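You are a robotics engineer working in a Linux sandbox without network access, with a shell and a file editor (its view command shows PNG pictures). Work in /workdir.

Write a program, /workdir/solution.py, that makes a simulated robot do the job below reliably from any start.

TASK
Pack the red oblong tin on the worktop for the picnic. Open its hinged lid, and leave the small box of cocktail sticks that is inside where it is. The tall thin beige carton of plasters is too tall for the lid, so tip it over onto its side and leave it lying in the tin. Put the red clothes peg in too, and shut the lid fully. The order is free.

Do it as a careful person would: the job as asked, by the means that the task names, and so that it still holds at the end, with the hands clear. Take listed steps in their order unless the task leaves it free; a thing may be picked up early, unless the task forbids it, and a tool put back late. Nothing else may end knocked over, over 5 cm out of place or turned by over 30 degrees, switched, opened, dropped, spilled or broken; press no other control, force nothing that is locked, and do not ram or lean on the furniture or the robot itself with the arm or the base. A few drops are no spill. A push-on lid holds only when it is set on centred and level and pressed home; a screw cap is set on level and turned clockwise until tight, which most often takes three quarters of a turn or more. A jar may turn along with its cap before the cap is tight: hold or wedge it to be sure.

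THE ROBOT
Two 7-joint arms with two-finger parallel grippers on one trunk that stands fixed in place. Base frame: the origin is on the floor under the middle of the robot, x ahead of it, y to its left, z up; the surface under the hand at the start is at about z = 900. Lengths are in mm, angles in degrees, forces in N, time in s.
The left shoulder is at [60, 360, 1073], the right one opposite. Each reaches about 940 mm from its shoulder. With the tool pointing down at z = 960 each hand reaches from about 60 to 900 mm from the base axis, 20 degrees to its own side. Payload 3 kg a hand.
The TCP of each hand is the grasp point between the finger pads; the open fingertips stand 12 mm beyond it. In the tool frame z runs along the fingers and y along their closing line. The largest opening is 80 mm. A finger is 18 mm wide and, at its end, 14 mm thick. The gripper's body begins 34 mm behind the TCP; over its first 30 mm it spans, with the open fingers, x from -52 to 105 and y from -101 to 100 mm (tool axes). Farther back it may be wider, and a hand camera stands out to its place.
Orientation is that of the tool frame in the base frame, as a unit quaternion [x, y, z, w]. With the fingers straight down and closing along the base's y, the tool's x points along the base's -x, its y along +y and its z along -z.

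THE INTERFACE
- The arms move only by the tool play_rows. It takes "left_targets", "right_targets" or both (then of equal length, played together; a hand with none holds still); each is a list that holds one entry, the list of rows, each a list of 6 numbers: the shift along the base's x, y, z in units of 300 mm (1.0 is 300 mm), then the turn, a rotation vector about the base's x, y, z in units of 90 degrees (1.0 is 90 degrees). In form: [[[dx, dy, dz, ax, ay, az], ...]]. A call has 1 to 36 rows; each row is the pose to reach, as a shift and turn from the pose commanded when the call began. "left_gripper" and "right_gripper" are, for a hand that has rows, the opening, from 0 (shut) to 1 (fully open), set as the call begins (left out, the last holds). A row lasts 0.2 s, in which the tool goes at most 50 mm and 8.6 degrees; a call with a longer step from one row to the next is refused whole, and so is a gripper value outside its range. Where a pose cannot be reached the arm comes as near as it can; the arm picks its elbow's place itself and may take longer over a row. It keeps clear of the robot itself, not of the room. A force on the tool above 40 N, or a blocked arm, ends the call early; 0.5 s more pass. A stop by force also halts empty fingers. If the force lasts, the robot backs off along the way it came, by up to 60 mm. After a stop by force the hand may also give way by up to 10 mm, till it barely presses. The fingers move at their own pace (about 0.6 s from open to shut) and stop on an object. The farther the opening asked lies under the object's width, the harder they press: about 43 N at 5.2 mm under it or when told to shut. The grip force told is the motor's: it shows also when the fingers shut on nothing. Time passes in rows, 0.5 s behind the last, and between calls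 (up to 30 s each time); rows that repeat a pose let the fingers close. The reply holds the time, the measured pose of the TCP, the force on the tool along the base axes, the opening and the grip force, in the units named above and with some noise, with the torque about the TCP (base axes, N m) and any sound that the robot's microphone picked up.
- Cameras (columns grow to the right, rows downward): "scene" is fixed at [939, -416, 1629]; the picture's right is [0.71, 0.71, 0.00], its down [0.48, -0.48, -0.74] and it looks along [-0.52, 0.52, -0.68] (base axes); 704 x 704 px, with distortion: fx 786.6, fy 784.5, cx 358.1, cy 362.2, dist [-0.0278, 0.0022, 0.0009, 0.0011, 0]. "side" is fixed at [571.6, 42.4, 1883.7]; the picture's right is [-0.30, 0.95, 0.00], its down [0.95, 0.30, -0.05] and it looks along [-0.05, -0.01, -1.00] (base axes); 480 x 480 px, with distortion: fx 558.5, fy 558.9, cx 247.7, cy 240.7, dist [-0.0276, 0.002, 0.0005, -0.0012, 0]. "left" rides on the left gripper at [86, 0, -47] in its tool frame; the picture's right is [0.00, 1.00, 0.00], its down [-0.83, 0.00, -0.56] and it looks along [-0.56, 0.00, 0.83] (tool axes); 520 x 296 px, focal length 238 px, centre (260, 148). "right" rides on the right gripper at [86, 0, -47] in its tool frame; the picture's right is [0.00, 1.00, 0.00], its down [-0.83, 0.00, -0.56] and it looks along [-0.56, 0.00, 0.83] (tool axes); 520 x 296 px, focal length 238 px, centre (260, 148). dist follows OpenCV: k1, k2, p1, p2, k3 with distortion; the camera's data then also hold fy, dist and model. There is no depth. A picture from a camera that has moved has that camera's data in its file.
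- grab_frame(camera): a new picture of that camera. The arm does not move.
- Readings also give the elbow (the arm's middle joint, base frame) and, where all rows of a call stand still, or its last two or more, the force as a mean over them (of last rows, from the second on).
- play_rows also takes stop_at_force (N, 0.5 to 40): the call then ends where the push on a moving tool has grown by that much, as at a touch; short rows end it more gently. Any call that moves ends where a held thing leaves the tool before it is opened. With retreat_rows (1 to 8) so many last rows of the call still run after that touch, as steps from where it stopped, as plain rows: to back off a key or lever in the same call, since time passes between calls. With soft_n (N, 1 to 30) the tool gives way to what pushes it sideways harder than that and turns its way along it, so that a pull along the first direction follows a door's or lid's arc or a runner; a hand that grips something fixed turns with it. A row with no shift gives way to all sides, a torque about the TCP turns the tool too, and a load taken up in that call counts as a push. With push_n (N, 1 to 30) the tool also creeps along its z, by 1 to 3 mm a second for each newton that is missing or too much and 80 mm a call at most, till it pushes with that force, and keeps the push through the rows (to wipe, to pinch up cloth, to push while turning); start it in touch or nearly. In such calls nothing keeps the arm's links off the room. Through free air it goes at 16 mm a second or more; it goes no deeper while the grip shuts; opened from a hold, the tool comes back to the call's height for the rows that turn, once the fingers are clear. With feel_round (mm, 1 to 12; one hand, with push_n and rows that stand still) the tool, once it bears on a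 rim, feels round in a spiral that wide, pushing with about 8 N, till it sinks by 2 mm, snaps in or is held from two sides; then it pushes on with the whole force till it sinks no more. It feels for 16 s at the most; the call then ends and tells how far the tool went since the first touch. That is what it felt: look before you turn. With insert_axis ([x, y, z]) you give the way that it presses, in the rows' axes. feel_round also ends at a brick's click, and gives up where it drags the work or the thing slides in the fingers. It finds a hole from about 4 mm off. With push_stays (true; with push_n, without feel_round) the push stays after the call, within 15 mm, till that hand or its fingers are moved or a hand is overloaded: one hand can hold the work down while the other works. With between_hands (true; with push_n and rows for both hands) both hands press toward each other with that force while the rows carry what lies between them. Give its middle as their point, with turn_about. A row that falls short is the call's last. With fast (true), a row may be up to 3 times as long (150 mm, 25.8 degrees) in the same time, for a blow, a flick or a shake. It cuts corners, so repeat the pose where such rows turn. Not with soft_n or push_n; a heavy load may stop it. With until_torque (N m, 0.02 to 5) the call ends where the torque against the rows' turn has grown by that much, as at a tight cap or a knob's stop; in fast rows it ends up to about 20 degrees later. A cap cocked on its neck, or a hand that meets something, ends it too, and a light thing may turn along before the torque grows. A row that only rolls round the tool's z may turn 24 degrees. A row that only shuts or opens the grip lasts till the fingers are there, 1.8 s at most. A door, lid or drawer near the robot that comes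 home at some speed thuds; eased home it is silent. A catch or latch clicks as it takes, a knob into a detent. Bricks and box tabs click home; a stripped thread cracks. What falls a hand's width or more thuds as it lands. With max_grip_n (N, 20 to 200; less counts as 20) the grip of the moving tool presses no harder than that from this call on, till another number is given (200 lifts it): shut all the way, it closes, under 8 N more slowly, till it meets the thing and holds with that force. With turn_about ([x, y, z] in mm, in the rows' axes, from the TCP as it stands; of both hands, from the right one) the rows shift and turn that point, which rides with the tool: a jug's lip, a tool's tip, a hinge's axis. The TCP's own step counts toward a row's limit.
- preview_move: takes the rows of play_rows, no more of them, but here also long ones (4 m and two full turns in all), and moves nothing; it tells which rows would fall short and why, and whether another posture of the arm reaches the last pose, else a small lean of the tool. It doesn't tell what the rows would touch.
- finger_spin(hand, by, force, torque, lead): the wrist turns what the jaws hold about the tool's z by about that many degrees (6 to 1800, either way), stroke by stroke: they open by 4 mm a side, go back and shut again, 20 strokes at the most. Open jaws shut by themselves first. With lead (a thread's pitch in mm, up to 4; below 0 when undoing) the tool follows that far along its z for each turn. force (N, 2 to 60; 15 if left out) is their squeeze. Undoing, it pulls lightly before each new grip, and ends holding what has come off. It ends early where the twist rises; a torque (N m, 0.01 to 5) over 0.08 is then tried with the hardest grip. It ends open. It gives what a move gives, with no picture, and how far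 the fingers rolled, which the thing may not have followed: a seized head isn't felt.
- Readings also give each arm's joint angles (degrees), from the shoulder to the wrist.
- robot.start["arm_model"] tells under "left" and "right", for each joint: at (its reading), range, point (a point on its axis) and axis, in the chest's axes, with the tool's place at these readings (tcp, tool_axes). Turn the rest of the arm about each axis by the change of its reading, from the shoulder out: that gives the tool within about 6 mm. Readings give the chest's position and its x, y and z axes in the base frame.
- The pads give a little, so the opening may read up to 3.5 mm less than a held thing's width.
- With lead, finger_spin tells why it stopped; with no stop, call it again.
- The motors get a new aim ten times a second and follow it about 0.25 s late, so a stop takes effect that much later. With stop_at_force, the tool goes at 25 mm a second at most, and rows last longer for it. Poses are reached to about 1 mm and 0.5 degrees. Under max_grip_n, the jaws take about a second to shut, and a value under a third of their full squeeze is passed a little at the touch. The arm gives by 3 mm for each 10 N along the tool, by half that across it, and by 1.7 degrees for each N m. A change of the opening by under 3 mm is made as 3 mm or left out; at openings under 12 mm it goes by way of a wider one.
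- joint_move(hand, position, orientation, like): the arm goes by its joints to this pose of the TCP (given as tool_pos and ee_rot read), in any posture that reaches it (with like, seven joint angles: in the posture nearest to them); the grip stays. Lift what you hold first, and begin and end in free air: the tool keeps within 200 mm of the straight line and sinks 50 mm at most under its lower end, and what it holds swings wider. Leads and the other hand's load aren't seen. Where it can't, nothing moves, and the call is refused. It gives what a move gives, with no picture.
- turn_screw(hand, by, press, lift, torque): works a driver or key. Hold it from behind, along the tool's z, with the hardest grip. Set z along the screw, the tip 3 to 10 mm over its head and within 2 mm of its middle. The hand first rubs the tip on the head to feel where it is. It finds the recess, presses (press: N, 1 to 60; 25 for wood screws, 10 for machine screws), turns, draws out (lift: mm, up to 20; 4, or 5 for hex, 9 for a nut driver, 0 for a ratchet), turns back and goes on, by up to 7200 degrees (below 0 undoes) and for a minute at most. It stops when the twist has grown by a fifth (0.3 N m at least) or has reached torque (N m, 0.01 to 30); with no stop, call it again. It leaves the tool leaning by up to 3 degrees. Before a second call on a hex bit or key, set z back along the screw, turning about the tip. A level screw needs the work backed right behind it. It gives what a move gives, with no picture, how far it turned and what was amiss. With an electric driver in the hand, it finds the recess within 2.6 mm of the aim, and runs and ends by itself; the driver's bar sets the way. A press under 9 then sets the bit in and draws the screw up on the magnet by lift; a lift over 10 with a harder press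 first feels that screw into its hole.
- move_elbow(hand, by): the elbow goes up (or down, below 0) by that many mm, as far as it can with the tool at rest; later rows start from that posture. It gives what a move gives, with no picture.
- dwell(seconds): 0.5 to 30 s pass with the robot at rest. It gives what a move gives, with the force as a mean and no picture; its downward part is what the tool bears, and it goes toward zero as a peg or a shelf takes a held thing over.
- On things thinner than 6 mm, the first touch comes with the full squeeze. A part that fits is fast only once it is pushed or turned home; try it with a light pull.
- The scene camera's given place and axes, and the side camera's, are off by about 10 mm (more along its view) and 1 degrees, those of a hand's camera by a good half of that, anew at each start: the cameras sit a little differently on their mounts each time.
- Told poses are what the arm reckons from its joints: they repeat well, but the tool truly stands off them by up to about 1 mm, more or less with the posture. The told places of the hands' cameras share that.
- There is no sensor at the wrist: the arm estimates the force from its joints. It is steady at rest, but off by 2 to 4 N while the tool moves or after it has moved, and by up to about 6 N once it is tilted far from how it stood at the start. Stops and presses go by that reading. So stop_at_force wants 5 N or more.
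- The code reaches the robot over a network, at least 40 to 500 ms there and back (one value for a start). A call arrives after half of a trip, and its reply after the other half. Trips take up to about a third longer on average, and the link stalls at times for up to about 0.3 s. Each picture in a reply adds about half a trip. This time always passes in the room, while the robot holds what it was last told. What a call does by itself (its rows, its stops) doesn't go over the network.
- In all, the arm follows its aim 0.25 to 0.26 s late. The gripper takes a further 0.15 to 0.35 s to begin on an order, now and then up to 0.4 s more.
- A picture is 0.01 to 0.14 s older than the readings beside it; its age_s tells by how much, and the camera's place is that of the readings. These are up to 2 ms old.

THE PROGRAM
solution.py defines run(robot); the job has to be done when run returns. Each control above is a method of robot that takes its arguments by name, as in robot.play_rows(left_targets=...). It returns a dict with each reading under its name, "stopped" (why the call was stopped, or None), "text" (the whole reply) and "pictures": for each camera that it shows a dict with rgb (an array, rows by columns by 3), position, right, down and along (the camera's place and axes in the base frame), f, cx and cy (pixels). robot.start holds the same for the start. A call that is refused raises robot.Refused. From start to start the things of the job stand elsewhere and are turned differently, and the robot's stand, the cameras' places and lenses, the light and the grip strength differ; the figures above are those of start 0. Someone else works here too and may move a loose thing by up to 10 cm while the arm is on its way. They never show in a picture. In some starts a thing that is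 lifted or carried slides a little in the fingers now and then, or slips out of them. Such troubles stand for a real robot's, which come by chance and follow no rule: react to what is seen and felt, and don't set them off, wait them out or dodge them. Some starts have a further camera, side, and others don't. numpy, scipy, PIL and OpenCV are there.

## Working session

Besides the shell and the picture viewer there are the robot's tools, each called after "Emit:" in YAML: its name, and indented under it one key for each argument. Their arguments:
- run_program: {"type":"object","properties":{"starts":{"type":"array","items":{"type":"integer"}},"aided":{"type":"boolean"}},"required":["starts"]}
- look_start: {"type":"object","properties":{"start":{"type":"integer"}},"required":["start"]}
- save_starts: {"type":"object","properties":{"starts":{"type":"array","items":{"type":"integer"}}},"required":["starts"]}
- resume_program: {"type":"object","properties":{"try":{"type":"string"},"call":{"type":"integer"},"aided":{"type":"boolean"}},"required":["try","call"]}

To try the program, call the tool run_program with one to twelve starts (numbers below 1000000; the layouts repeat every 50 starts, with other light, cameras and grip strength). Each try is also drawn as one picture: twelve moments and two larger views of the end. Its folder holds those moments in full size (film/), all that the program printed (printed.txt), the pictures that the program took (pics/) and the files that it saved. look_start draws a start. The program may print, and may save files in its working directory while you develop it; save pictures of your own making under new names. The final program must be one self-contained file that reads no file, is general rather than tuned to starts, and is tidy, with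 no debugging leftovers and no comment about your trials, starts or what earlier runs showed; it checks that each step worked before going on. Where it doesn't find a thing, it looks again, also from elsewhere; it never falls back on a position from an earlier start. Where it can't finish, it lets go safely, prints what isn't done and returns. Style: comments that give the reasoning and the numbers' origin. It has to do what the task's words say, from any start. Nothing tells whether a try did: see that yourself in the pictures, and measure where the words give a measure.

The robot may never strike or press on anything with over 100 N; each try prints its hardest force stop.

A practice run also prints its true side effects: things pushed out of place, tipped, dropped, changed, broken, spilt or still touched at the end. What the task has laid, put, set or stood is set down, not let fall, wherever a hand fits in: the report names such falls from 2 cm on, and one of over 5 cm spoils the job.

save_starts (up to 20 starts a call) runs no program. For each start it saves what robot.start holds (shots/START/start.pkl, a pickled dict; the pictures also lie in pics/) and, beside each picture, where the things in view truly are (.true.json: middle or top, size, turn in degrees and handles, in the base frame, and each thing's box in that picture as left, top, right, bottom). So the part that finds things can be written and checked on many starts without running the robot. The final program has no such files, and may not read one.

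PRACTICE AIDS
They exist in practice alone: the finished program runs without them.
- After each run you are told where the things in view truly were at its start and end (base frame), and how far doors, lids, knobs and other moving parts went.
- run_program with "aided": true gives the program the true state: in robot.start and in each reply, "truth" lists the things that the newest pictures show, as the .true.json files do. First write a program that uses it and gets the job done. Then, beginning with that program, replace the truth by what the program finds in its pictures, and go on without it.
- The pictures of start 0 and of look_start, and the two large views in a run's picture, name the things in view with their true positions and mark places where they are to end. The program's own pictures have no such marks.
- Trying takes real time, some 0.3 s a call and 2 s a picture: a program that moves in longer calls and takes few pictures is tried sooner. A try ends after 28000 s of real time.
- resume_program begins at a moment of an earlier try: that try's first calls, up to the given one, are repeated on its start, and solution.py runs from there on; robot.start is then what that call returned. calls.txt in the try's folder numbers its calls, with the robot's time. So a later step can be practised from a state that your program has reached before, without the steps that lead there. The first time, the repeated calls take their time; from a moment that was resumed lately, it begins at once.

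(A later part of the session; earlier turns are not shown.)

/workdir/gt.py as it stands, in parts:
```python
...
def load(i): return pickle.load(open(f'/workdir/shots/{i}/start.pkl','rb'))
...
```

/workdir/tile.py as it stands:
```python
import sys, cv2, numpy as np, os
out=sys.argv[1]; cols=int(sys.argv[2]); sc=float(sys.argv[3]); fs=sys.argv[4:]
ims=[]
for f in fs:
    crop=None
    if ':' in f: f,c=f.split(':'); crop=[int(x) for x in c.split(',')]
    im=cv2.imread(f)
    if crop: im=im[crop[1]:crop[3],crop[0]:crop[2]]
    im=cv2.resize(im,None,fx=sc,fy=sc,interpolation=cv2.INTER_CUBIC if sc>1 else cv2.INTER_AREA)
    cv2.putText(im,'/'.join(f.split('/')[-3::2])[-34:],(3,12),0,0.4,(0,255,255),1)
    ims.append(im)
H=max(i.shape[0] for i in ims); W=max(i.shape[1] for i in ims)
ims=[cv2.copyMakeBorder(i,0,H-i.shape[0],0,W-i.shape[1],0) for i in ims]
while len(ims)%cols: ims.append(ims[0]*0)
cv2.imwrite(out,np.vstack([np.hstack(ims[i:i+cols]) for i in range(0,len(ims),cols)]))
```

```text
truly, parts that move: crackers tin lid turns from 0 (shut) to 105 (open) degrees: -0 at the start, -0 to -0 on the way, -0 at the end; clothes peg jaw turns from 0 (shut) to 17 (open) degrees: -0 at the start, -0 to -0 on the way, -0 at the end; coffee mill crank turns from 0 (shut) to 360 (open) degrees: 0 at the start, 0 to 0 on the way, 0 at the end; citrus press lever turns from -75 (shut) to 0 (open) degrees: -75 at the start, -75 to -75 on the way, -75 at the end
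 t 2.2 p [ 429.9 -450.5 1269.6] err [-0.1 -0.5 -0.4] 0.2 F [0.7, 0.7, 1.0] T [-0.11, 0.16, -0.14] w 80.1 0.1 None
    [5.1, -31.7, -13.3, 119.4, -6.8, 91.6, -6.5]
 t 4.4 p [ 590.7  119.8 1200.1] err [ 0.7 -0.2  0.1] 0.1 F [0.3, -0.1, 0.1] T [-0.04, -0.02, 0.05] w 80.1 0.0 None
    [17.2, 3.7, 7.4, 94.9, -0.4, 81.5, 79.6]
 t 6.9 p [ 559.1  380.5 1199.7] err [-0.9  0.5 -0.3] 0.3 F [-0.6, 0.1, -1.1] T [-0.16, -0.14, 0.07] w 80.1 0.0 None
    [6.7, -11.4, -8.2, 112.3, -1.5, 79.0, -1.0]
 t 10.2 p [ 640.4  169.6 1199.8] err [ 0.4 -0.4 -0.2] 0.2 F [-0.2, 1.3, -0.3] T [-0.17, 0.09, 0.04] w 80.1 0.1 None
    [17.4, 9.2, 0.8, 87.9, -0.1, 83.0, -71.8]
 t 13.7 p [ 649.9  219.9 1169.4] err [-0.1 -0.1 -0.6] 0.5 F [-0.8, 0.5, -0.3] T [-0.18, -0.22, 0.18] w 80.1 0.0 None
    [15.9, -6.4, -1.5, 121.6, -12.5, 36.0, -157.7]
 t 17.1 p [ 519.6  400.2 1231.3] err [-0.4  0.2  1.3] 0.4 F [1.5, -2.4, -1.6] T [0.2, 0.09, -0.01] w 80.1 0.1 None
    [1.8, -17.9, -5.7, 114.2, -1.6, 83.4, -93.3]
 t 19.9 p [ 590.  -119.6 1200.4] err [0.  0.4 0.4] 0.2 F [-2.0, -2.5, 1.8] T [0.07, 0.06, -0.01] w 80.1 0.1 None
    [10.4, 3.7, 14.6, 95.0, -1.0, 81.5, 80.2]
 t 22.2 p [ 559.5 -380.8 1199.5] err [-0.5 -0.8 -0.5] 0.4 F [1.1, -2.7, 0.1] T [0.09, 0.28, -0.06] w 80.1 0.0 None
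    [0.0, -11.4, -2.1, 112.4, -0.5, 78.8, -2.3]
 t 25.5 p [ 640.2 -169.2 1199.5] err [ 0.2  0.8 -0.5] 0.4 F [-0.1, -0.9, 0.4] T [-0.2, 0.08, -0.06] w 80.1 0.0 None
    [11.6, 9.4, 7.4, 87.5, -1.3, 83.5, -70.8]
 t 28.8 p [ 650.5 -221.2 1170.7] err [ 0.5 -1.2  0.7] 0.3 F [1.0, -1.0, -2.8] T [0.0, 0.1, -0.07] w 80.1 0.1 None
    [10.0, -6.5, 4.1, 121.5, -10.7, 36.1, -159.1]

start 34: the program ran to its end; ended at 35 s after 18 calls; force stops 0; side effects: none; picture: runs/006_start34/film.png
truly, at the start (base frame, mm): crackers tin lid middle [676.0, -97.0, 985.0], turned to -0.0 degrees (shut 0.0, open 105.0); fabric plasters box middle [545.0, 326.0, 955.0], turned 44.0 degrees; clothes peg middle [635.0, -472.0, 905.0], turned 99.0 degrees; crackers tin middle [676.0, -96.0, 940.0], turned -35.0 degrees
truly, at the end (base frame, mm): crackers tin lid middle [676.0, -97.0, 985.0], turned to -0.0 degrees (shut 0.0, open 105.0); fabric plasters box middle [545.0, 326.0, 955.0], turned 44.0 degrees; clothes peg middle [635.0, -472.0, 905.0], turned 99.0 degrees; crackers tin middle [676.0, -96.0, 940.0], turned -35.0 degrees; juice glass middle [840.0, -220.0, 945.0], turned 0.0 degrees; egg middle [824.0, -348.0, 931.0], turned 0.0 degrees; egg middle [824.0, -400.0, 931.0], turned 0.0 degrees; egg middle [876.0, -348.0, 931.0], turned 0.0 degrees; orange half middle [860.0, -70.0, 929.0], turned 0.0 degrees; clothes peg jaw middle [643.0, -471.0, 905.0], turned to -0.0 degrees (shut 0.0, open 17.0); egg tray middle [850.0, -400.0, 921.0], turned -90.0 degrees; egg middle [876.0, -400.0, 931.0], turned 0.0 degrees; egg middle [824.0, -452.0, 931.0], turned 0.0 degrees; fruit board middle [860.0, -30.0, 905.0], turned 0.0 degrees; orange half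 middle [860.0, 10.0, 929.0], turned 0.0 degrees; egg boiler switch middle [951.0, -390.0, 929.0], turned to -0.0 degrees (shut 0.0, open 30.0)
truly, parts that move: crackers tin lid turns from 0 (shut) to 105 (open) degrees: -0 at the start, -0 to -0 on the way, -0 at the end; clothes peg jaw turns from 0 (shut) to 17 (open) degrees: -0 at the start, -0 to -0 on the way, -0 at the end; coffee mill crank turns from 0 (shut) to 360 (open) degrees: 0 at the start, 0 to 0 on the way, 0 at the end; egg boiler switch turns from 0 (shut) to 30 (open) degrees: -0 at the start, -0 to -0 on the way, -0 at the end
 t 1.8 p [ 429.6 -450.  1270.1] err [-0.4  0.   0.1] 0.1 F [-1.5, 0.1, -1.0] T [-0.02, -0.14, -0.08] w 80.1 0.0 None
    [-4.2, -30.9, -6.8, 119.5, -3.4, 91.1, -10.1]
 t 4.3 p [ 590.6  120.9 1199.5] err [ 0.6  0.9 -0.5] 0.1 F [0.8, 0.2, 0.3] T [0.0, 0.0, 0.05] w 80.1 0.0 None
    [19.7, 3.6, 4.8, 95.0, -0.3, 81.5, 79.5]
 t 7.6 p [ 559.5  379.9 1201.4] err [-0.5 -0.1  1.4] 0.3 F [-0.1, -1.5, 1.1] T [0.04, 0.1, 0.09] w 80.1 0.1 None
    [9.1, -11.6, -10.4, 112.2, -2.0, 79.0, -0.8]
 t 11.9 p [ 639.6  169.6 1199.3] err [-0.4 -0.4 -0.7] 0.3 F [0.9, -0.8, 0.5] T [0.16, 0.12, -0.02] w 80.1 0.0 None
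    [19.5, 8.9, -1.4, 88.4, 0.1, 82.7, -71.7]
 t 16.1 p [ 650.4  220.3 1169.8] err [ 0.4  0.3 -0.2] 0.3 F [-0.2, -0.6, -0.3] T [0.01, -0.06, 0.07] w 80.1 0.0 None
    [17.9, -6.5, -3.5, 121.6, -13.0, 36.1, -157.0]
 t 20.2 p [ 519.9  399.6 1230.1] err [-0.1 -0.4  0.1] 0.2 F [0.1, -0.7, 0.5] T [0.01, 0.03, -0.04] w 80.1 0.1 None
    [3.8, -17.8, -7.4, 114.3, -2.2, 83.4, -93.1]
 t 23.1 p [ 590.5 -120.  1200.2] err [0.5 0.  0.2] 0.4 F [-0.2, 0.6, -1.0] T [-0.01, 0.04, -0.07] w 80.1 0.0 None
    [1.9, 4.2, 23.4, 94.5, -1.5, 82.0, 80.5]
 t 26.3 p [ 559.6 -380.4 1200.3] err [-0.4 -0.4  0.3] 0.4 F [-2.1, 0.5, -0.8] T [-0.07, -0.24, -0.11] w 80.1 0.2 None
    [-8.2, -11.2, 5.3, 112.1, 1.3, 79.2, -3.4]
 t 30.4 p [ 640.4 -169.9 1199.6] err [ 0.4  0.1 -0.4] 0.1 F [0.1, -0.5, 0.7] T [-0.12, -0.06, 0.05] w 80.1 0.1 None
    [4.6, 9.4, 15.0, 88.0, -2.4, 83.0, -70.4]
 t 34.5 p [ 649.7 -220.  1170.6] err [-0.3  0.   0.6] 0.4 F [-0.2, 1.7, -0.1] T [-0.24, 0.12, -0.09] w 80.1 0.0 None
    [3.0, -6.6, 11.1, 121.4, -10.1, 36.4, -159.4]

start 39: the program ran to its end; ended at 32 s after 18 calls; force stops 0; side effects: none; picture: runs/006_start39/film.png
truly, at the start (base frame, mm): crackers tin lid middle [637.0, -118.0, 985.0], turned to -0.0 degrees (shut 0.0, open 105.0); fabric plasters box middle [642.0, 415.0, 955.0], turned -124.0 degrees; clothes peg middle [737.0, -251.0, 905.0], turned -52.0 degrees; crackers tin middle [637.0, -119.0, 940.0], turned 172.0 degrees
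truly, at the end (base frame, mm): crackers tin lid middle [637.0, -118.0, 985.0], turned to -0.0 degrees (shut 0.0, open 105.0); fabric plasters box middle [642.0, 415.0, 955.0], turned -124.0 degrees; clothes peg middle [737.0, -251.0, 905.0], turned -52.0 degrees; crackers tin middle [637.0, -119.0, 940.0], turned 172.0 degrees; clothes peg jaw middle [730.0, -256.0, 905.0], turned to -0.0 degrees (shut 0.0, open 17.0); egg middle [824.0, -298.0, 931.0], turned 0.0 degrees; juice glass middle [840.0, -170.0, 945.0], turned 0.0 degrees; egg middle [824.0, -350.0, 931.0], turned 0.0 degrees; egg middle [876.0, -298.0, 931.0], turned 0.0 degrees; egg middle [824.0, -402.0, 931.0], turned 0.0 degrees; egg tray middle [850.0, -350.0, 921.0], turned -90.0 degrees; egg middle [876.0, -350.0, 931.0], turned 0.0 degrees; orange half middle [860.0, -20.0, 929.0], turned 0.0 degrees; egg boiler switch middle [951.0, -340.0, 929.0], turned to -0.0 degrees (shut 0.0, open 30.0); fruit board middle [860.0, 20.0, 905.0], turned 0.0 degrees; tumbler middle [830.0, -530.0, 955.0], turned 0.0 degrees
truly, parts that move: crackers tin lid turns from 0 (shut) to 105 (open) degrees: -0 at the start, -0 to -0 on the way, -0 at the end; coffee mill crank turns from 0 (shut) to 360 (open) degrees: 0 at the start, 0 to 0 on the way, 0 at the end; coffee mill drawer slides from 0 (shut) to 75 (open) mm: -0 at the start, -0 to -0 on the way, -0 at the end; clothes peg jaw turns from 0 (shut) to 17 (open) degrees: -0 at the start, -0 to -0 on the way, -0 at the end; egg boiler switch turns from 0 (shut) to 30 (open) degrees: -0 at the start, -0 to -0 on the way, -0 at the end
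 t 1.7 p [ 429.4 -450.2 1270. ] err [-0.6 -0.2  0. ] 0.1 F [0.0, -1.0, 0.9] T [0.09, -0.03, 0.18] w 80.1 0.1 None
    [-0.8, -31.2, -9.2, 119.5, -4.7, 91.3, -8.8]
 t 4.1 p [ 590.4  120.7 1199.3] err [ 0.4  0.7 -0.7] 0.3 F [-2.3, -1.9, -0.8] T [0.11, -0.2, 0.19] w 80.1 0.1 None
    [10.8, 3.8, 14.0, 94.9, -1.0, 81.6, 80.0]
 t 6.8 p [ 559.6  380.  1200.5] err [-0.4  0.   0.5] 0.5 F [-1.0, -1.2, -0.1] T [0.08, 0.02, 0.0] w 80.1 0.1 None
    [0.4, -11.1, -2.6, 112.0, 0.0, 79.3, -2.1]
 t 10.6 p [ 639.9  169.1 1199.9] err [-0.1 -0.9 -0.1] 0.4 F [-1.2, -0.3, 0.5] T [0.08, -0.03, 0.23] w 80.1 0.0 None
    [12.0, 8.9, 6.8, 88.4, -1.0, 82.5, -71.4]
 t 14.3 p [ 650.4  220.5 1170.4] err [0.4 0.5 0.4] 0.3 F [-1.2, 0.4, 0.0] T [-0.14, 0.03, 0.15] w 80.1 0.1 None
    [10.5, -6.5, 3.7, 121.6, -11.3, 35.9, -158.3]
 t 18.1 p [ 519.4  400.3 1230.2] err [-0.6  0.3  0.2] 0.3 F [-1.0, -0.5, 1.3] T [-0.04, -0.16, 0.03] w 80.1 0.0 None
    [-3.2, -17.6, -1.6, 114.1, -0.4, 83.7, -94.7]
 t 21.1 p [ 590.1 -119.8 1200. ] err [0.1 0.2 0. ] 0.3 F [1.4, -0.1, 0.2] T [0.05, 0.11, 0.07] w 80.1 0.1 None
    [5.0, 3.6, 20.1, 95.3, -1.3, 81.0, 80.4]
 t 23.8 p [ 559.3 -380.6 1200.1] err [-0.7 -0.6  0.1] 0.4 F [1.1, 1.5, 1.8] T [-0.16, 0.02, 0.06] w 80.1 0.0 None
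    [-5.1, -11.4, 2.6, 112.3, 0.3, 79.0, -3.0]
 t 27.6 p [ 640.6 -169.2 1200.1] err [0.6 0.8 0.1] 0.4 F [1.7, 0.0, 1.2] T [0.11, 0.05, 0.11] w 80.1 0.0 None
    [7.2, 9.5, 12.3, 87.6, -2.4, 83.3, -70.2]
 t 31.3 p [ 650.2 -220.5 1170.7] err [ 0.2 -0.5  0.7] 0.3 F [0.1, -0.1, -0.5] T [0.14, 0.11, 0.0] w 80.1 0.1 None
    [5.5, -6.6, 8.5, 121.6, -10.5, 36.1, -158.6]
```

```bash
cd /workdir; ls runs; cat runs/*_start0/printed.txt | cut -c1-150; P=$(ls -d runs/*_start10)/pics; python3 tile.py my/a.png 3 1.2 $(ls $P/*left.png $P/*right.png | grep -v 000_ | sort)
```

```text
003_start1
004_start5
005_start5
006_start0
006_start10
006_start13
006_start16
006_start22
006_start3
006_start30
006_start33
006_start34
006_start39
006_start4
006_start7
 t 2.2 p [ 429.6 -450.1 1269.8] err [-0.4 -0.1 -0.2] 0.0 F [1.0, -0.3, 0.1] T [0.04, 0.18, -0.06] w 79.9 0.0 None
    [-2.1, -31.0, -8.2, 119.5, -4.2, 91.3, -9.2]
 t 4.3 p [ 590.6  120.4 1199.8] err [ 0.6  0.4 -0.2] 0.2 F [0.8, -0.2, -1.7] T [-0.05, 0.02, -0.03] w 79.9 0.2 None
    [19.5, 3.7, 5.0, 94.9, -0.3, 81.5, 79.7]
 t 6.6 p [ 559.4  380.4 1200.6] err [-0.6  0.4  0.6] 0.5 F [1.5, 0.5, -0.1] T [-0.02, 0.13, 0.09] w 79.9 0.1 None
    [8.9, -11.6, -10.2, 112.4, -1.8, 78.8, -1.0]
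 t 9.8 p [ 640.5  169.4 1199.7] err [ 0.5 -0.6 -0.3] 0.3 F [-0.8, 0.5, -0.5] T [-0.23, -0.02, -0.02] w 79.9 0.1 None
    [19.3, 9.0, -1.2, 88.1, 0.0, 82.8, -71.6]
 t 13.1 p [ 650.   220.4 1170.5] err [0.  0.4 0.5] 0.3 F [-1.5, 1.1, -1.0] T [-0.2, -0.16, -0.01] w 79.9 0.0 None
    [17.8, -6.5, -3.4, 121.5, -12.6, 36.4, -157.5]
 t 16.3 p [ 519.8  399.7 1230.3] err [-0.2 -0.3  0.3] 0.2 F [1.0, -1.3, -2.3] T [0.03, 0.07, -0.12] w 79.9 0.1 None
    [3.6, -17.9, -7.2, 114.3, -2.1, 83.5, -92.8]
 t 18.9 p [ 590.4 -119.9 1199.9] err [ 0.4  0.1 -0.1] 0.2 F [-0.5, -0.6, 0.7] T [-0.05, -0.15, -0.05] w 79.9 0.1 None
    [3.8, 3.8, 21.4, 95.1, -1.5, 81.3, 80.4]
 t 21.1 p [ 559.8 -380.4 1200.2] err [-0.2 -0.4  0.2] 0.2 F [0.7, -0.6, 0.2] T [0.04, 0.13, -0.01] w 79.9 0.0 None
    [-6.3, -11.1, 3.6, 112.0, 0.7, 79.2, -2.8]
 t 24.4 p [ 639.6 -169.4 1199.8] err [-0.4  0.6 -0.2] 0.1 F [1.0, -0.5, 0.7] T [0.08, 0.14, -0.06] w 79.9 0.1 None
    [6.2, 9.3, 13.3, 87.9, -2.2, 83.1, -70.5]
 t 27.6 p [ 651.  -220.6 1170.7] err [ 1.  -0.6  0.7] 0.2 F [-0.9, -0.5, 1.2] T [0.1, 0.02, -0.07] w 79.9 0.1 None
    [4.6, -6.5, 9.4, 121.4, -10.1, 36.1, -159.1]
```

View /workdir/my/a.png

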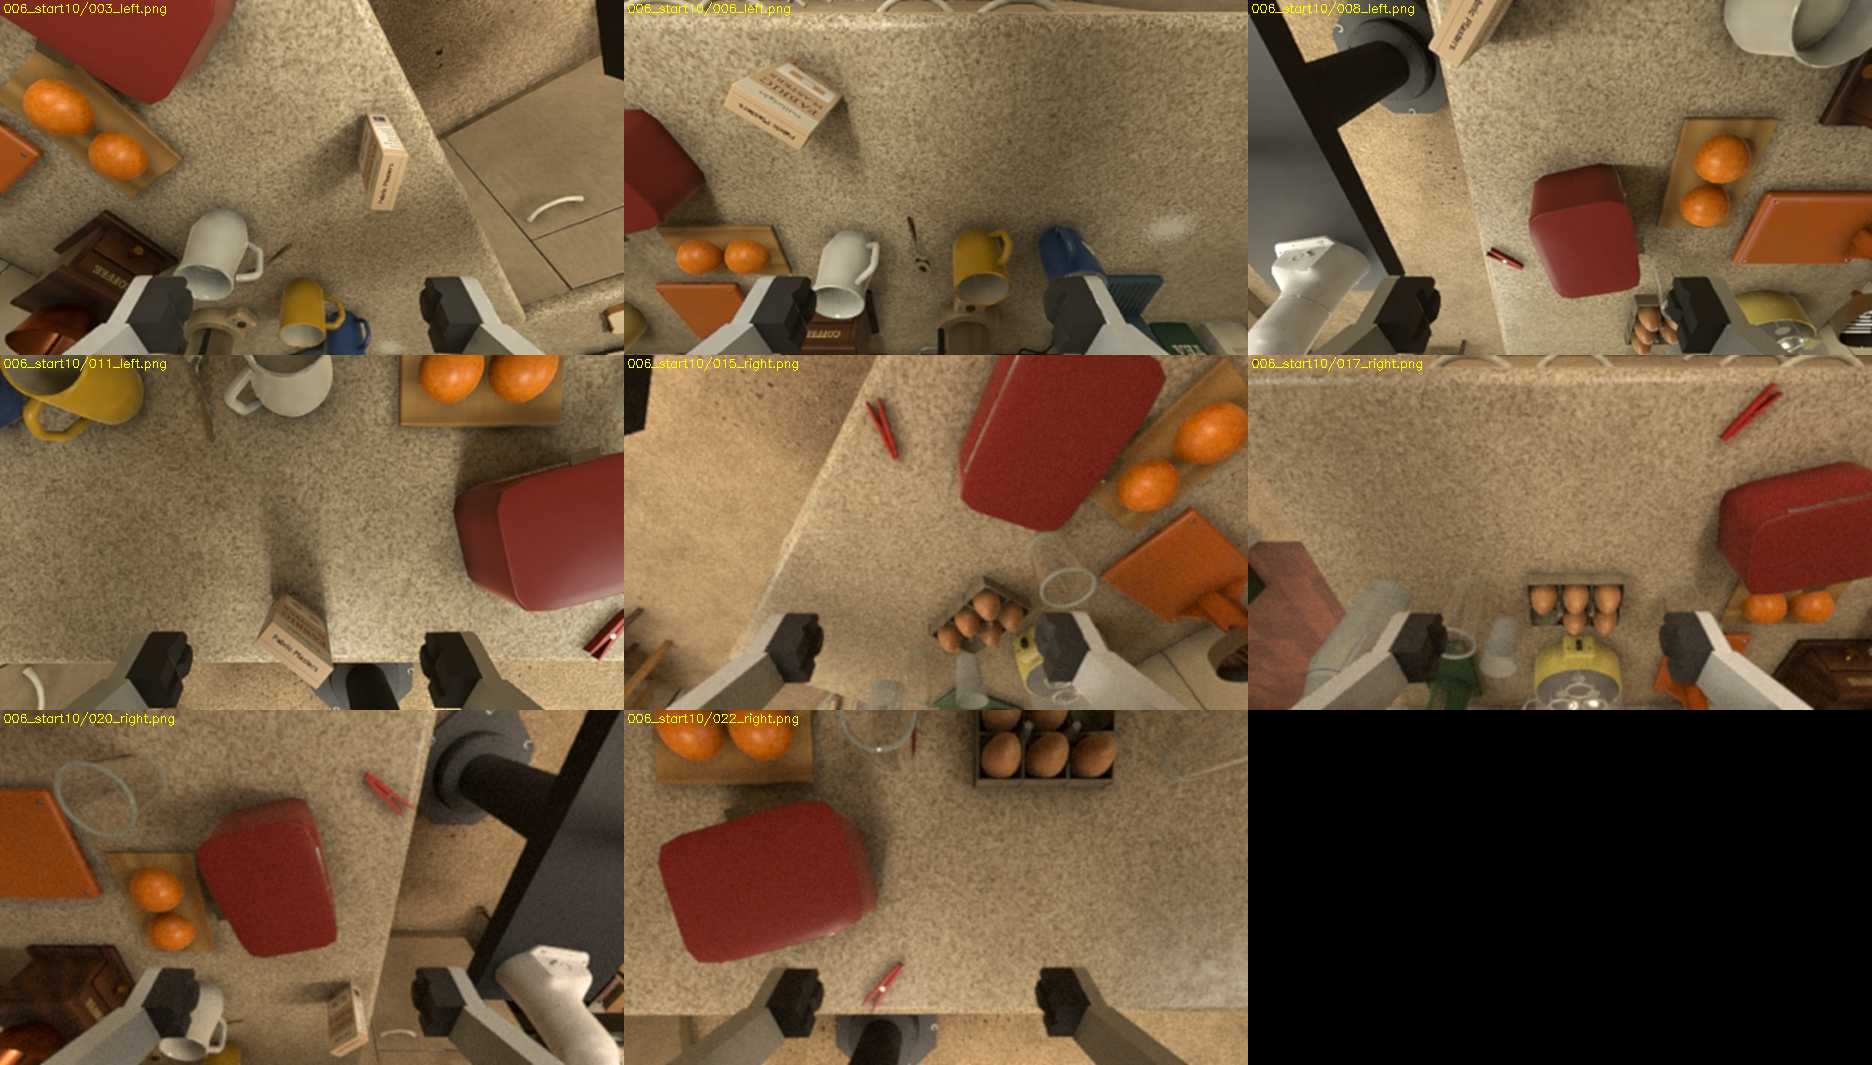

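```bash
cd /workdir; mkdir -p parts; cat > parts/10_base.py <<'E'
import itertools
from collections import namedtuple

import cv2
import numpy as np
from scipy import ndimage
from scipy.optimize import least_squares, minimize
from scipy.spatial.transform import Rotation

X, Y, Z = np.eye(3)
TOP = 900.0                     # the worktop's height, from the task
SIDE = {"left": 1, "right": -1}


class GiveUp(Exception):
    """A step can't be done; the message says which."""


# ---------------------------------------------------------------- geometry
# A pose is a 4 x 4 matrix in mm; most functions also take stacks of them.

def shift(x=0.0, y=0.0, z=0.0):
    pose = np.eye(4)
    pose[:3, 3] = x, y, z
    return pose


def turn(axis, degrees):
    pose = np.eye(4)
    pose[:3, :3] = Rotation.from_rotvec(axis * np.radians(degrees)).as_matrix()
    return pose


def placed(x, y, z, yaw):
    return shift(x, y, z) @ turn(Z, yaw)


def heading(pose):
    return np.degrees(np.arctan2(pose[1, 0], pose[0, 0]))


def apply(pose, points):
    return points @ np.swapaxes(pose[..., :3, :3], -1, -2) + pose[..., None, :3, 3]


def unit(v):
    return v / np.linalg.norm(v, axis=-1, keepdims=True)


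def corners(low, high):
    return np.array(list(itertools.product(*zip(low, high))), float)


def prism(outline, low, high):
    return np.array([(x, y, z) for z in (low, high) for x, y in outline], float)


E
cat > parts/30_view.py <<'E'
# ------------------------------------------------------------------ seeing

class View:
    """A hand camera's picture, with the camera's pose (x right, y down, z along)."""

    def __init__(self, hand, picture):
        self.hand = hand
        self.rgb = np.asarray(picture["rgb"], np.float32)
        self.f = picture["f"]
        self.centre = np.array([picture["cx"], picture["cy"]]) - 0.5
        self.told = shift(*picture["position"])
        self.told[:3, :3] = np.transpose([picture[k] for k in ("right", "down", "along")])
        self.pose = self.told

    def project(self, points):
        local = (points - self.pose[:3, 3]) @ self.pose[:3, :3]
        return self.f * local[..., :2] / np.maximum(local[..., 2:], 1.0) + self.centre

    def on_plane(self, pixels, z):
        rays = np.column_stack([(pixels - self.centre) / self.f, np.ones(len(pixels))])
        rays = rays @ self.pose[:3, :3].T
        return self.pose[:3, 3] + rays * (z - self.pose[2, 3]) / rays[:, 2:]

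    def sample(self, image, points):
        """The image's values where the points show, NaN outside the picture."""
        return lookup(image, self.project(points))

    def speckle(self, grid):
        """The worktop's grain as seen from above, free of shading."""
        grey = np.log(self.rgb.mean(2) + 10)
        grain = cv2.GaussianBlur(grey, (0, 0), 0.7) - cv2.GaussianBlur(grey, (0, 0), 2.5)
        return self.sample(np.clip(grain, -0.1, 0.1), grid)


def lookup(image, pixels):
    flat = pixels.reshape(-1, 2)
    values = ndimage.map_coordinates(image, flat.T[::-1], order=1, cval=np.nan)
    return values.reshape(pixels.shape[:-1])


CELL = 2.0
GRID = np.stack(np.meshgrid(np.arange(400, 960, CELL), np.arange(-700, 700, CELL), [TOP],
                            indexing="ij"), -1)[:, :, 0]


def match_grain(a, b, half=12, search=12):
    """Pairs of grid places at which two pictures show the same patch of grain."""
    rim = half + search
    both = np.isfinite(a) & np.isfinite(b)
    whole = ndimage.minimum_filter(both, 2 * half + 1)
    a, b = np.nan_to_num(a), np.nan_to_num(b)
    pairs = []
    for i in range(rim, a.shape[0] - rim, 14):
        for j in range(rim, a.shape[1] - rim, 14):
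            if not whole[i, j]:
                continue
            score = cv2.matchTemplate(b[i - rim:i + rim + 1, j - rim:j + rim + 1],
                                      a[i - half:i + half + 1, j - half:j + half + 1],
                                      cv2.TM_CCOEFF_NORMED)
            _, best, _, (c, r) = cv2.minMaxLoc(score)
            if best > 0.5 and 0 < r < 2 * search and 0 < c < 2 * search:
                peak = [k - search + (lo - hi) / (2 * (lo + hi - 2 * best))
                        for k, (lo, hi) in ((r, score[[r - 1, r + 1], c]), (c, score[r, [c - 1, c + 1]]))]
                pairs.append([GRID[i, j], GRID[i, j] + CELL * np.array([*peak, 0])])
    return np.array(pairs).reshape(-1, 2, 3)


def calibrate(views, free=False):
    def mounts(params):
        found = {}
        for hand, p in zip(SIDE, params[:12].reshape(2, 6)):
            found[hand] = shift(*6 * p[:3])
            found[hand][:3, :3] = Rotation.from_rotvec(0.6 * p[3:], degrees=True).as_matrix()
        for view in views:
            view.pose = view.told @ found[view.hand]
        return found

    def misfit(params):
        mounts(params)
        h = TOP + (params[12] * 10 if free else 0)
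        gaps = [(a.on_plane(pa, h) - b.on_plane(pb, h))[:, :2].ravel() for a, b, pa, pb in matches]
        return np.concatenate(gaps + [0.3 * params])

    params = np.zeros(13)
    for search, scale in ((14, 3.0), (3, 0.7)):
        grain = [view.speckle(GRID) for view in views]
        matches = []
        for i, j in itertools.combinations(range(len(views)), 2):
            pairs = match_grain(grain[i], grain[j], search=search)
            matches.append((views[i], views[j], views[i].project(pairs[:, 0]), views[j].project(pairs[:, 1])))
        params = least_squares(misfit, params, loss="cauchy", f_scale=scale).x
    r = misfit(params)
    print([sum(len(m[2]) for m in matches if (m[0].hand, m[1].hand) == k) for k in (("left", "left"), ("right", "right"), ("left", "right"))],
          np.round(np.median(abs(r)), 2), np.round(params * [6, 6, 6, .6, .6, .6, 6, 6, 6, .6, .6, .6, 10], 2))
    return mounts(params)


E
cat > dev.py <<'E'
import glob, pickle, json, time, sys, os, numpy as np, cv2
np.set_printoptions(precision=2, suppress=True, linewidth=200)
src=''.join(open(f).read() for f in sorted(glob.glob('/workdir/parts/*.py')))
open('/workdir/main.py','w').write(src)
from main import *
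import main as M, gt
IDS=[0,3,4,7,10,13,16,22,30,33,34,39]
def survey(i):
    return [View(h,p) for h,p,t in pickle.load(open(f'/workdir/runs/006_start{i}/views.pkl','rb'))]
def calibrated(i):
    v=survey(i); m=pickle.load(open(f'/workdir/my/mounts{i}.pkl','rb'))
    for x in v: x.pose=x.told@m[x.hand]
    return v
E
cat > t2.py <<'E'
from dev import *
for i in IDS:
    t=time.time(); print(i,end=' '); calibrate(survey(i),True); print('  ',end=''); m=calibrate(survey(i)); pickle.dump(m,open(f'my/mounts{i}.pkl','wb'))
print(time.time()-t)
E
python3 t2.py
```

```text
0 [818, 672, 953] 0.19 [ 2.68  0.34  3.76 -0.08  0.41  0.39 -8.16  3.7   1.54  0.45  0.55 -0.07  0.41]
  [821, 671, 953] 0.19 [ 2.64  0.21  4.11 -0.07  0.41  0.39 -8.18  3.56  1.98  0.46  0.55 -0.07  0.  ]
3 [927, 533, 1060] 0.2 [  1.05  -0.71 -13.29  -0.23   0.21   0.66  -0.83   2.4    5.59  -0.17  -0.09   0.2    0.54]
  [924, 535, 1076] 0.19 [  1.04  -0.86 -12.74  -0.22   0.21   0.66  -0.85   2.25   6.11  -0.16  -0.09   0.2    0.  ]
4 [911, 744, 1303] 0.28 [-1.01  1.87 -9.27  0.29  0.24 -0.78  4.01  2.25 -2.57  0.33  0.49 -0.42 -0.26]
  [913, 745, 1304] 0.28 [-1.    1.98 -9.53  0.29  0.24 -0.78  4.01  2.33 -2.83  0.32  0.49 -0.43  0.  ]
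7 [776, 760, 651] 0.2 [-3.98  0.61 -0.53 -0.53 -0.1  -0.4  -0.3  -0.53  8.23 -0.65  0.63 -0.33  0.9 ]
  [777, 761, 648] 0.22 [-4.05  0.29  0.22 -0.52 -0.09 -0.4  -0.26 -0.83  9.02 -0.64  0.63 -0.32  0.  ]
10 [788, 600, 532] 0.23 [ 2.23 -0.21 -1.22 -0.1  -0.06 -0.    2.23  4.67 -8.63  0.13  0.24  0.09  0.16]
  [789, 601, 538] 0.24 [ 2.25 -0.26 -1.09 -0.1  -0.06 -0.    2.2   4.66 -8.48  0.14  0.24  0.09  0.  ]
13 [900, 690, 1395] 0.24 [  5.05  -2.46 -13.57  -0.27   0.02  -0.08   3.63  -3.23  -3.48   0.07   0.47   0.22  -1.5 ]
  [904, 701, 1421] 0.29 [  4.96  -2.06 -14.98  -0.3    0.03  -0.09   3.96  -2.93  -4.8    0.03   0.44   0.22   0.  ]
16 [738, 648, 519] 0.2 [-1.31 -1.81 -1.38  0.23  0.45 -0.2  -1.19 -1.52 10.51 -0.55  0.57  0.6   0.31]
  [742, 646, 529] 0.19 [-1.37 -1.92 -1.13  0.23  0.46 -0.2  -1.19 -1.6  10.79 -0.54  0.57  0.6   0.  ]
22 [754, 750, 583] 0.27 [-4.   -6.45 -0.68  0.11  0.07  0.38  4.35 -2.84  1.15  0.07  0.18  0.1  -0.06]
  [756, 749, 581] 0.28 [-4.01 -6.46 -0.68  0.11  0.07  0.38  4.34 -2.84  1.12  0.07  0.18  0.1   0.  ]
30 [788, 657, 675] 0.24 [ 2.94  1.72 -2.68 -0.09 -0.01  0.1   1.2  -2.17 -0.47  0.89  0.13  0.49  0.74]
  [791, 653, 663] 0.23 [ 2.89  1.54 -2.12 -0.07 -0.    0.11  1.12 -2.43  0.17  0.9   0.13  0.49  0.  ]
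33 [847, 703, 926] 0.28 [ 1.31  0.48 -4.25 -0.01  0.05 -0.46  4.15 -0.01  2.59  0.58 -0.24 -0.4  -0.46]
  [847, 710, 931] 0.29 [ 1.26  0.66 -4.65 -0.02  0.06 -0.46  4.26  0.12  2.16  0.57 -0.25 -0.4   0.  ]
34 [887, 594, 634] 0.24 [-2.55 -0.13  7.49 -0.21  0.46  0.24  2.82 -4.83  7.17  0.11  0.11 -0.15  0.08]
  [885, 593, 633] 0.23 [-2.57 -0.15  7.55 -0.2   0.46  0.24  2.81 -4.85  7.26  0.11  0.11 -0.15  0.  ]
39 [869, 607, 902] 0.13 [ 3.29 -8.04  2.45  0.44  0.16 -0.76 -4.19 -7.49 -3.78  0.61  0.47 -0.27 -0.63]
  [875, 613, 915] 0.13 [ 3.27 -7.92  1.9   0.41  0.17 -0.76 -4.07 -7.3  -4.38  0.6   0.46 -0.27  0.  ]
3.6466898918151855
```

```bash
cd /workdir && ls && cat parts/10_base.py parts/30_view.py dev.py gt.py && cat x_lib.py && nproc && free -g
```

```text
dev.py
gt.py
main.py
mont.py
my
parts
pics
runs
shots
solution.py
start0
summ.py
t1.py
t2.py
tile.py
x1.py
x2.py
x3.py
x4.py
x_lib.py
import itertools
from collections import namedtuple

import cv2
import numpy as np
from scipy import ndimage
from scipy.optimize import least_squares, minimize
from scipy.spatial.transform import Rotation

X, Y, Z = np.eye(3)
TOP = 900.0                     # the worktop's height, from the task
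SIDE = {"left": 1, "right": -1}


class GiveUp(Exception):
    """A step can't be done; the message says which."""


# ---------------------------------------------------------------- geometry
# A pose is a 4 x 4 matrix in mm; most functions also take stacks of them.

def shift(x=0.0, y=0.0, z=0.0):
    pose = np.eye(4)
    pose[:3, 3] = x, y, z
    return pose


def turn(axis, degrees):
    pose = np.eye(4)
    pose[:3, :3] = Rotation.from_rotvec(axis * np.radians(degrees)).as_matrix()
    return pose


def placed(x, y, z, yaw):
    return shift(x, y, z) @ turn(Z, yaw)


def heading(pose):
    return np.degrees(np.arctan2(pose[1, 0], pose[0, 0]))


def apply(pose, points):
    return points @ np.swapaxes(pose[..., :3, :3], -1, -2) + pose[..., None, :3, 3]


def unit(v):
    return v / np.linalg.norm(v, axis=-1, keepdims=True)


def corners(low, high):
    return np.array(list(itertools.product(*zip(low, high))), float)


def prism(outline, low, high):
    return np.array([(x, y, z) for z in (low, high) for x, y in outline], float)


# ------------------------------------------------------------------ seeing

class View:
    """A hand camera's picture, with the camera's pose (x right, y down, z along)."""

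    def __init__(self, hand, picture):
        self.hand = hand
        self.rgb = np.asarray(picture["rgb"], np.float32)
        self.f = picture["f"]
        self.centre = np.array([picture["cx"], picture["cy"]]) - 0.5
        self.told = shift(*picture["position"])
        self.told[:3, :3] = np.transpose([picture[k] for k in ("right", "down", "along")])
        self.pose = self.told

    def project(self, points):
        local = (points - self.pose[:3, 3]) @ self.pose[:3, :3]
        return self.f * local[..., :2] / np.maximum(local[..., 2:], 1.0) + self.centre

    def on_plane(self, pixels, z):
        rays = np.column_stack([(pixels - self.centre) / self.f, np.ones(len(pixels))])
        rays = rays @ self.pose[:3, :3].T
        return self.pose[:3, 3] + rays * (z - self.pose[2, 3]) / rays[:, 2:]

    def sample(self, image, points):
        """The image's values where the points show, NaN outside the picture."""
        return lookup(image, self.project(points))

    def speckle(self, grid):
        """The worktop's grain as seen from above, free of shading."""
        grey = np.log(self.rgb.mean(2) + 10)
        grain = cv2.GaussianBlur(grey, (0, 0), 0.7) - cv2.GaussianBlur(grey, (0, 0), 2.5)
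        return self.sample(np.clip(grain, -0.1, 0.1), grid)


def lookup(image, pixels):
    flat = pixels.reshape(-1, 2)
    values = ndimage.map_coordinates(image, flat.T[::-1], order=1, cval=np.nan)
    return values.reshape(pixels.shape[:-1])


CELL = 2.0
GRID = np.stack(np.meshgrid(np.arange(400, 960, CELL), np.arange(-700, 700, CELL), [TOP],
                            indexing="ij"), -1)[:, :, 0]


def match_grain(a, b, half=12, search=12):
    """Pairs of grid places at which two pictures show the same patch of grain."""
    rim = half + search
    both = np.isfinite(a) & np.isfinite(b)
    whole = ndimage.minimum_filter(both, 2 * half + 1)
    a, b = np.nan_to_num(a), np.nan_to_num(b)
    pairs = []
    for i in range(rim, a.shape[0] - rim, 14):
        for j in range(rim, a.shape[1] - rim, 14):
            if not whole[i, j]:
                continue
            score = cv2.matchTemplate(b[i - rim:i + rim + 1, j - rim:j + rim + 1],
                                      a[i - half:i + half + 1, j - half:j + half + 1],
                                      cv2.TM_CCOEFF_NORMED)
            _, best, _, (c, r) = cv2.minMaxLoc(score)
            if best > 0.5 and 0 < r < 2 * search and 0 < c < 2 * search:
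                peak = [k - search + (lo - hi) / (2 * (lo + hi - 2 * best))
                        for k, (lo, hi) in ((r, score[[r - 1, r + 1], c]), (c, score[r, [c - 1, c + 1]]))]
                pairs.append([GRID[i, j], GRID[i, j] + CELL * np.array([*peak, 0])])
    return np.array(pairs).reshape(-1, 2, 3)


def calibrate(views, free=False):
    def mounts(params):
        found = {}
        for hand, p in zip(SIDE, params[:12].reshape(2, 6)):
            found[hand] = shift(*6 * p[:3])
            found[hand][:3, :3] = Rotation.from_rotvec(0.6 * p[3:], degrees=True).as_matrix()
        for view in views:
            view.pose = view.told @ found[view.hand]
        return found

    def misfit(params):
        mounts(params)
        h = TOP + (params[12] * 10 if free else 0)
        gaps = [(a.on_plane(pa, h) - b.on_plane(pb, h))[:, :2].ravel() for a, b, pa, pb in matches]
        return np.concatenate(gaps + [0.3 * params])

    params = np.zeros(13)
    for search, scale in ((14, 3.0), (3, 0.7)):
        grain = [view.speckle(GRID) for view in views]
        matches = []
        for i, j in itertools.combinations(range(len(views)), 2):
            pairs = match_grain(grain[i], grain[j], search=search)
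            matches.append((views[i], views[j], views[i].project(pairs[:, 0]), views[j].project(pairs[:, 1])))
        params = least_squares(misfit, params, loss="cauchy", f_scale=scale).x
    r = misfit(params)
    print([sum(len(m[2]) for m in matches if (m[0].hand, m[1].hand) == k) for k in (("left", "left"), ("right", "right"), ("left", "right"))],
          np.round(np.median(abs(r)), 2), np.round(params * [6, 6, 6, .6, .6, .6, 6, 6, 6, .6, .6, .6, 10], 2))
    return mounts(params)


import glob, pickle, json, time, sys, os, numpy as np, cv2
np.set_printoptions(precision=2, suppress=True, linewidth=200)
src=''.join(open(f).read() for f in sorted(glob.glob('/workdir/parts/*.py')))
open('/workdir/main.py','w').write(src)
from main import *
import main as M, gt
IDS=[0,3,4,7,10,13,16,22,30,33,34,39]
def survey(i):
    return [View(h,p) for h,p,t in pickle.load(open(f'/workdir/runs/006_start{i}/views.pkl','rb'))]
def calibrated(i):
    v=survey(i); m=pickle.load(open(f'/workdir/my/mounts{i}.pkl','rb'))
    for x in v: x.pose=x.told@m[x.hand]
    return v
import pickle, json, glob, os, numpy as np
def load(i): return pickle.load(open(f'/workdir/shots/{i}/start.pkl','rb'))
def things(i):
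    T={}
    for f in glob.glob(f'/workdir/shots/{i}/pics/*.true.json'):
        for t in json.load(open(f))['things']:
            if 'centre' in t: T.setdefault(t['name'],t)
    return T
import numpy as np, cv2, pickle, time
from scipy.spatial.transform import Rotation as Rot
np.set_printoptions(precision=1, suppress=True, linewidth=200)
Z=np.array([0,0,1.])
def unit(v): v=np.array(v,float); return v/np.linalg.norm(v)
def rot(ax,deg): return Rot.from_rotvec(unit(ax)*np.radians(deg)).as_matrix()
def frame(z,x):
    z=unit(z); x=np.array(x,float); x=unit(x-z*(x@z)); return np.column_stack([x,np.cross(z,x),z])
class H:
    def __init__(s,robot):
        s.r=robot; s.last=robot.start; s.cmd={h:s.meas(h) for h in('left','right')}
    def meas(s,h): return np.array(s.last[h+'_tool_pos']),Rot.from_quat(s.last[h+'_ee_rot']).as_matrix()
    def path(s,h,poses,grip=None,**kw):
        p0,R0=s.cmd[h]
        rows=[[*((p-p0)/300),*(Rot.from_matrix(R@R0.T).as_rotvec()/(np.pi/2))] for p,R in poses]
        rows=[[float(v) for v in r] for r in rows]
        a={h+'_targets':[rows]}
        if grip is not None: a[h+'_gripper']=grip/80
        s.last=s.r.play_rows(**a,**kw)
        s.cmd[h]=poses[-1] if not s.last['stopped'] else s.meas(h)
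        return s.last
    def move(s,h,p,R=None,step=40,ang=7,hold=0,**kw):
        p0,R0=s.cmd[h]; R=R0 if R is None else R; p=np.array(p,float)
        rv=Rot.from_matrix(R@R0.T).as_rotvec()
        n=int(max(1,np.ceil(np.linalg.norm(p-p0)/step),np.ceil(np.degrees(np.linalg.norm(rv))/ang)))
        ps=[(p0+(p-p0)*t,Rot.from_rotvec(rv*t).as_matrix()@R0) for t in np.arange(1,n+1)/n]+[(p,R)]*hold
        for i in range(0,len(ps),36):
            r=s.path(h,ps[i:i+36],**kw)
            if r['stopped']: break
        return r
    def show(s,h,tag=''):
        r=s.last; p,R=s.meas(h); pc,Rc=s.cmd[h]
        print(tag,'t',r['time_s'],'p',p,'err',p-pc,round(np.degrees(Rot.from_matrix(R@Rc.T).magnitude()),1),'F',r[h+'_contact_force'],'T',r[h+'_wrist_torque'],'w',r[h+'_width'],r[h+'_grip_force'],r['stopped'])
def truth(r,name):
    t=r['truth']
    t=t['things'] if isinstance(t,dict) else t
    for x in t:
        if x['name']==name and 'centre' in x: return x
2
               total        used        free      shared  buff/cache   available
Mem:               3           0           3           0           0           3
Swap:              0           0           0
```

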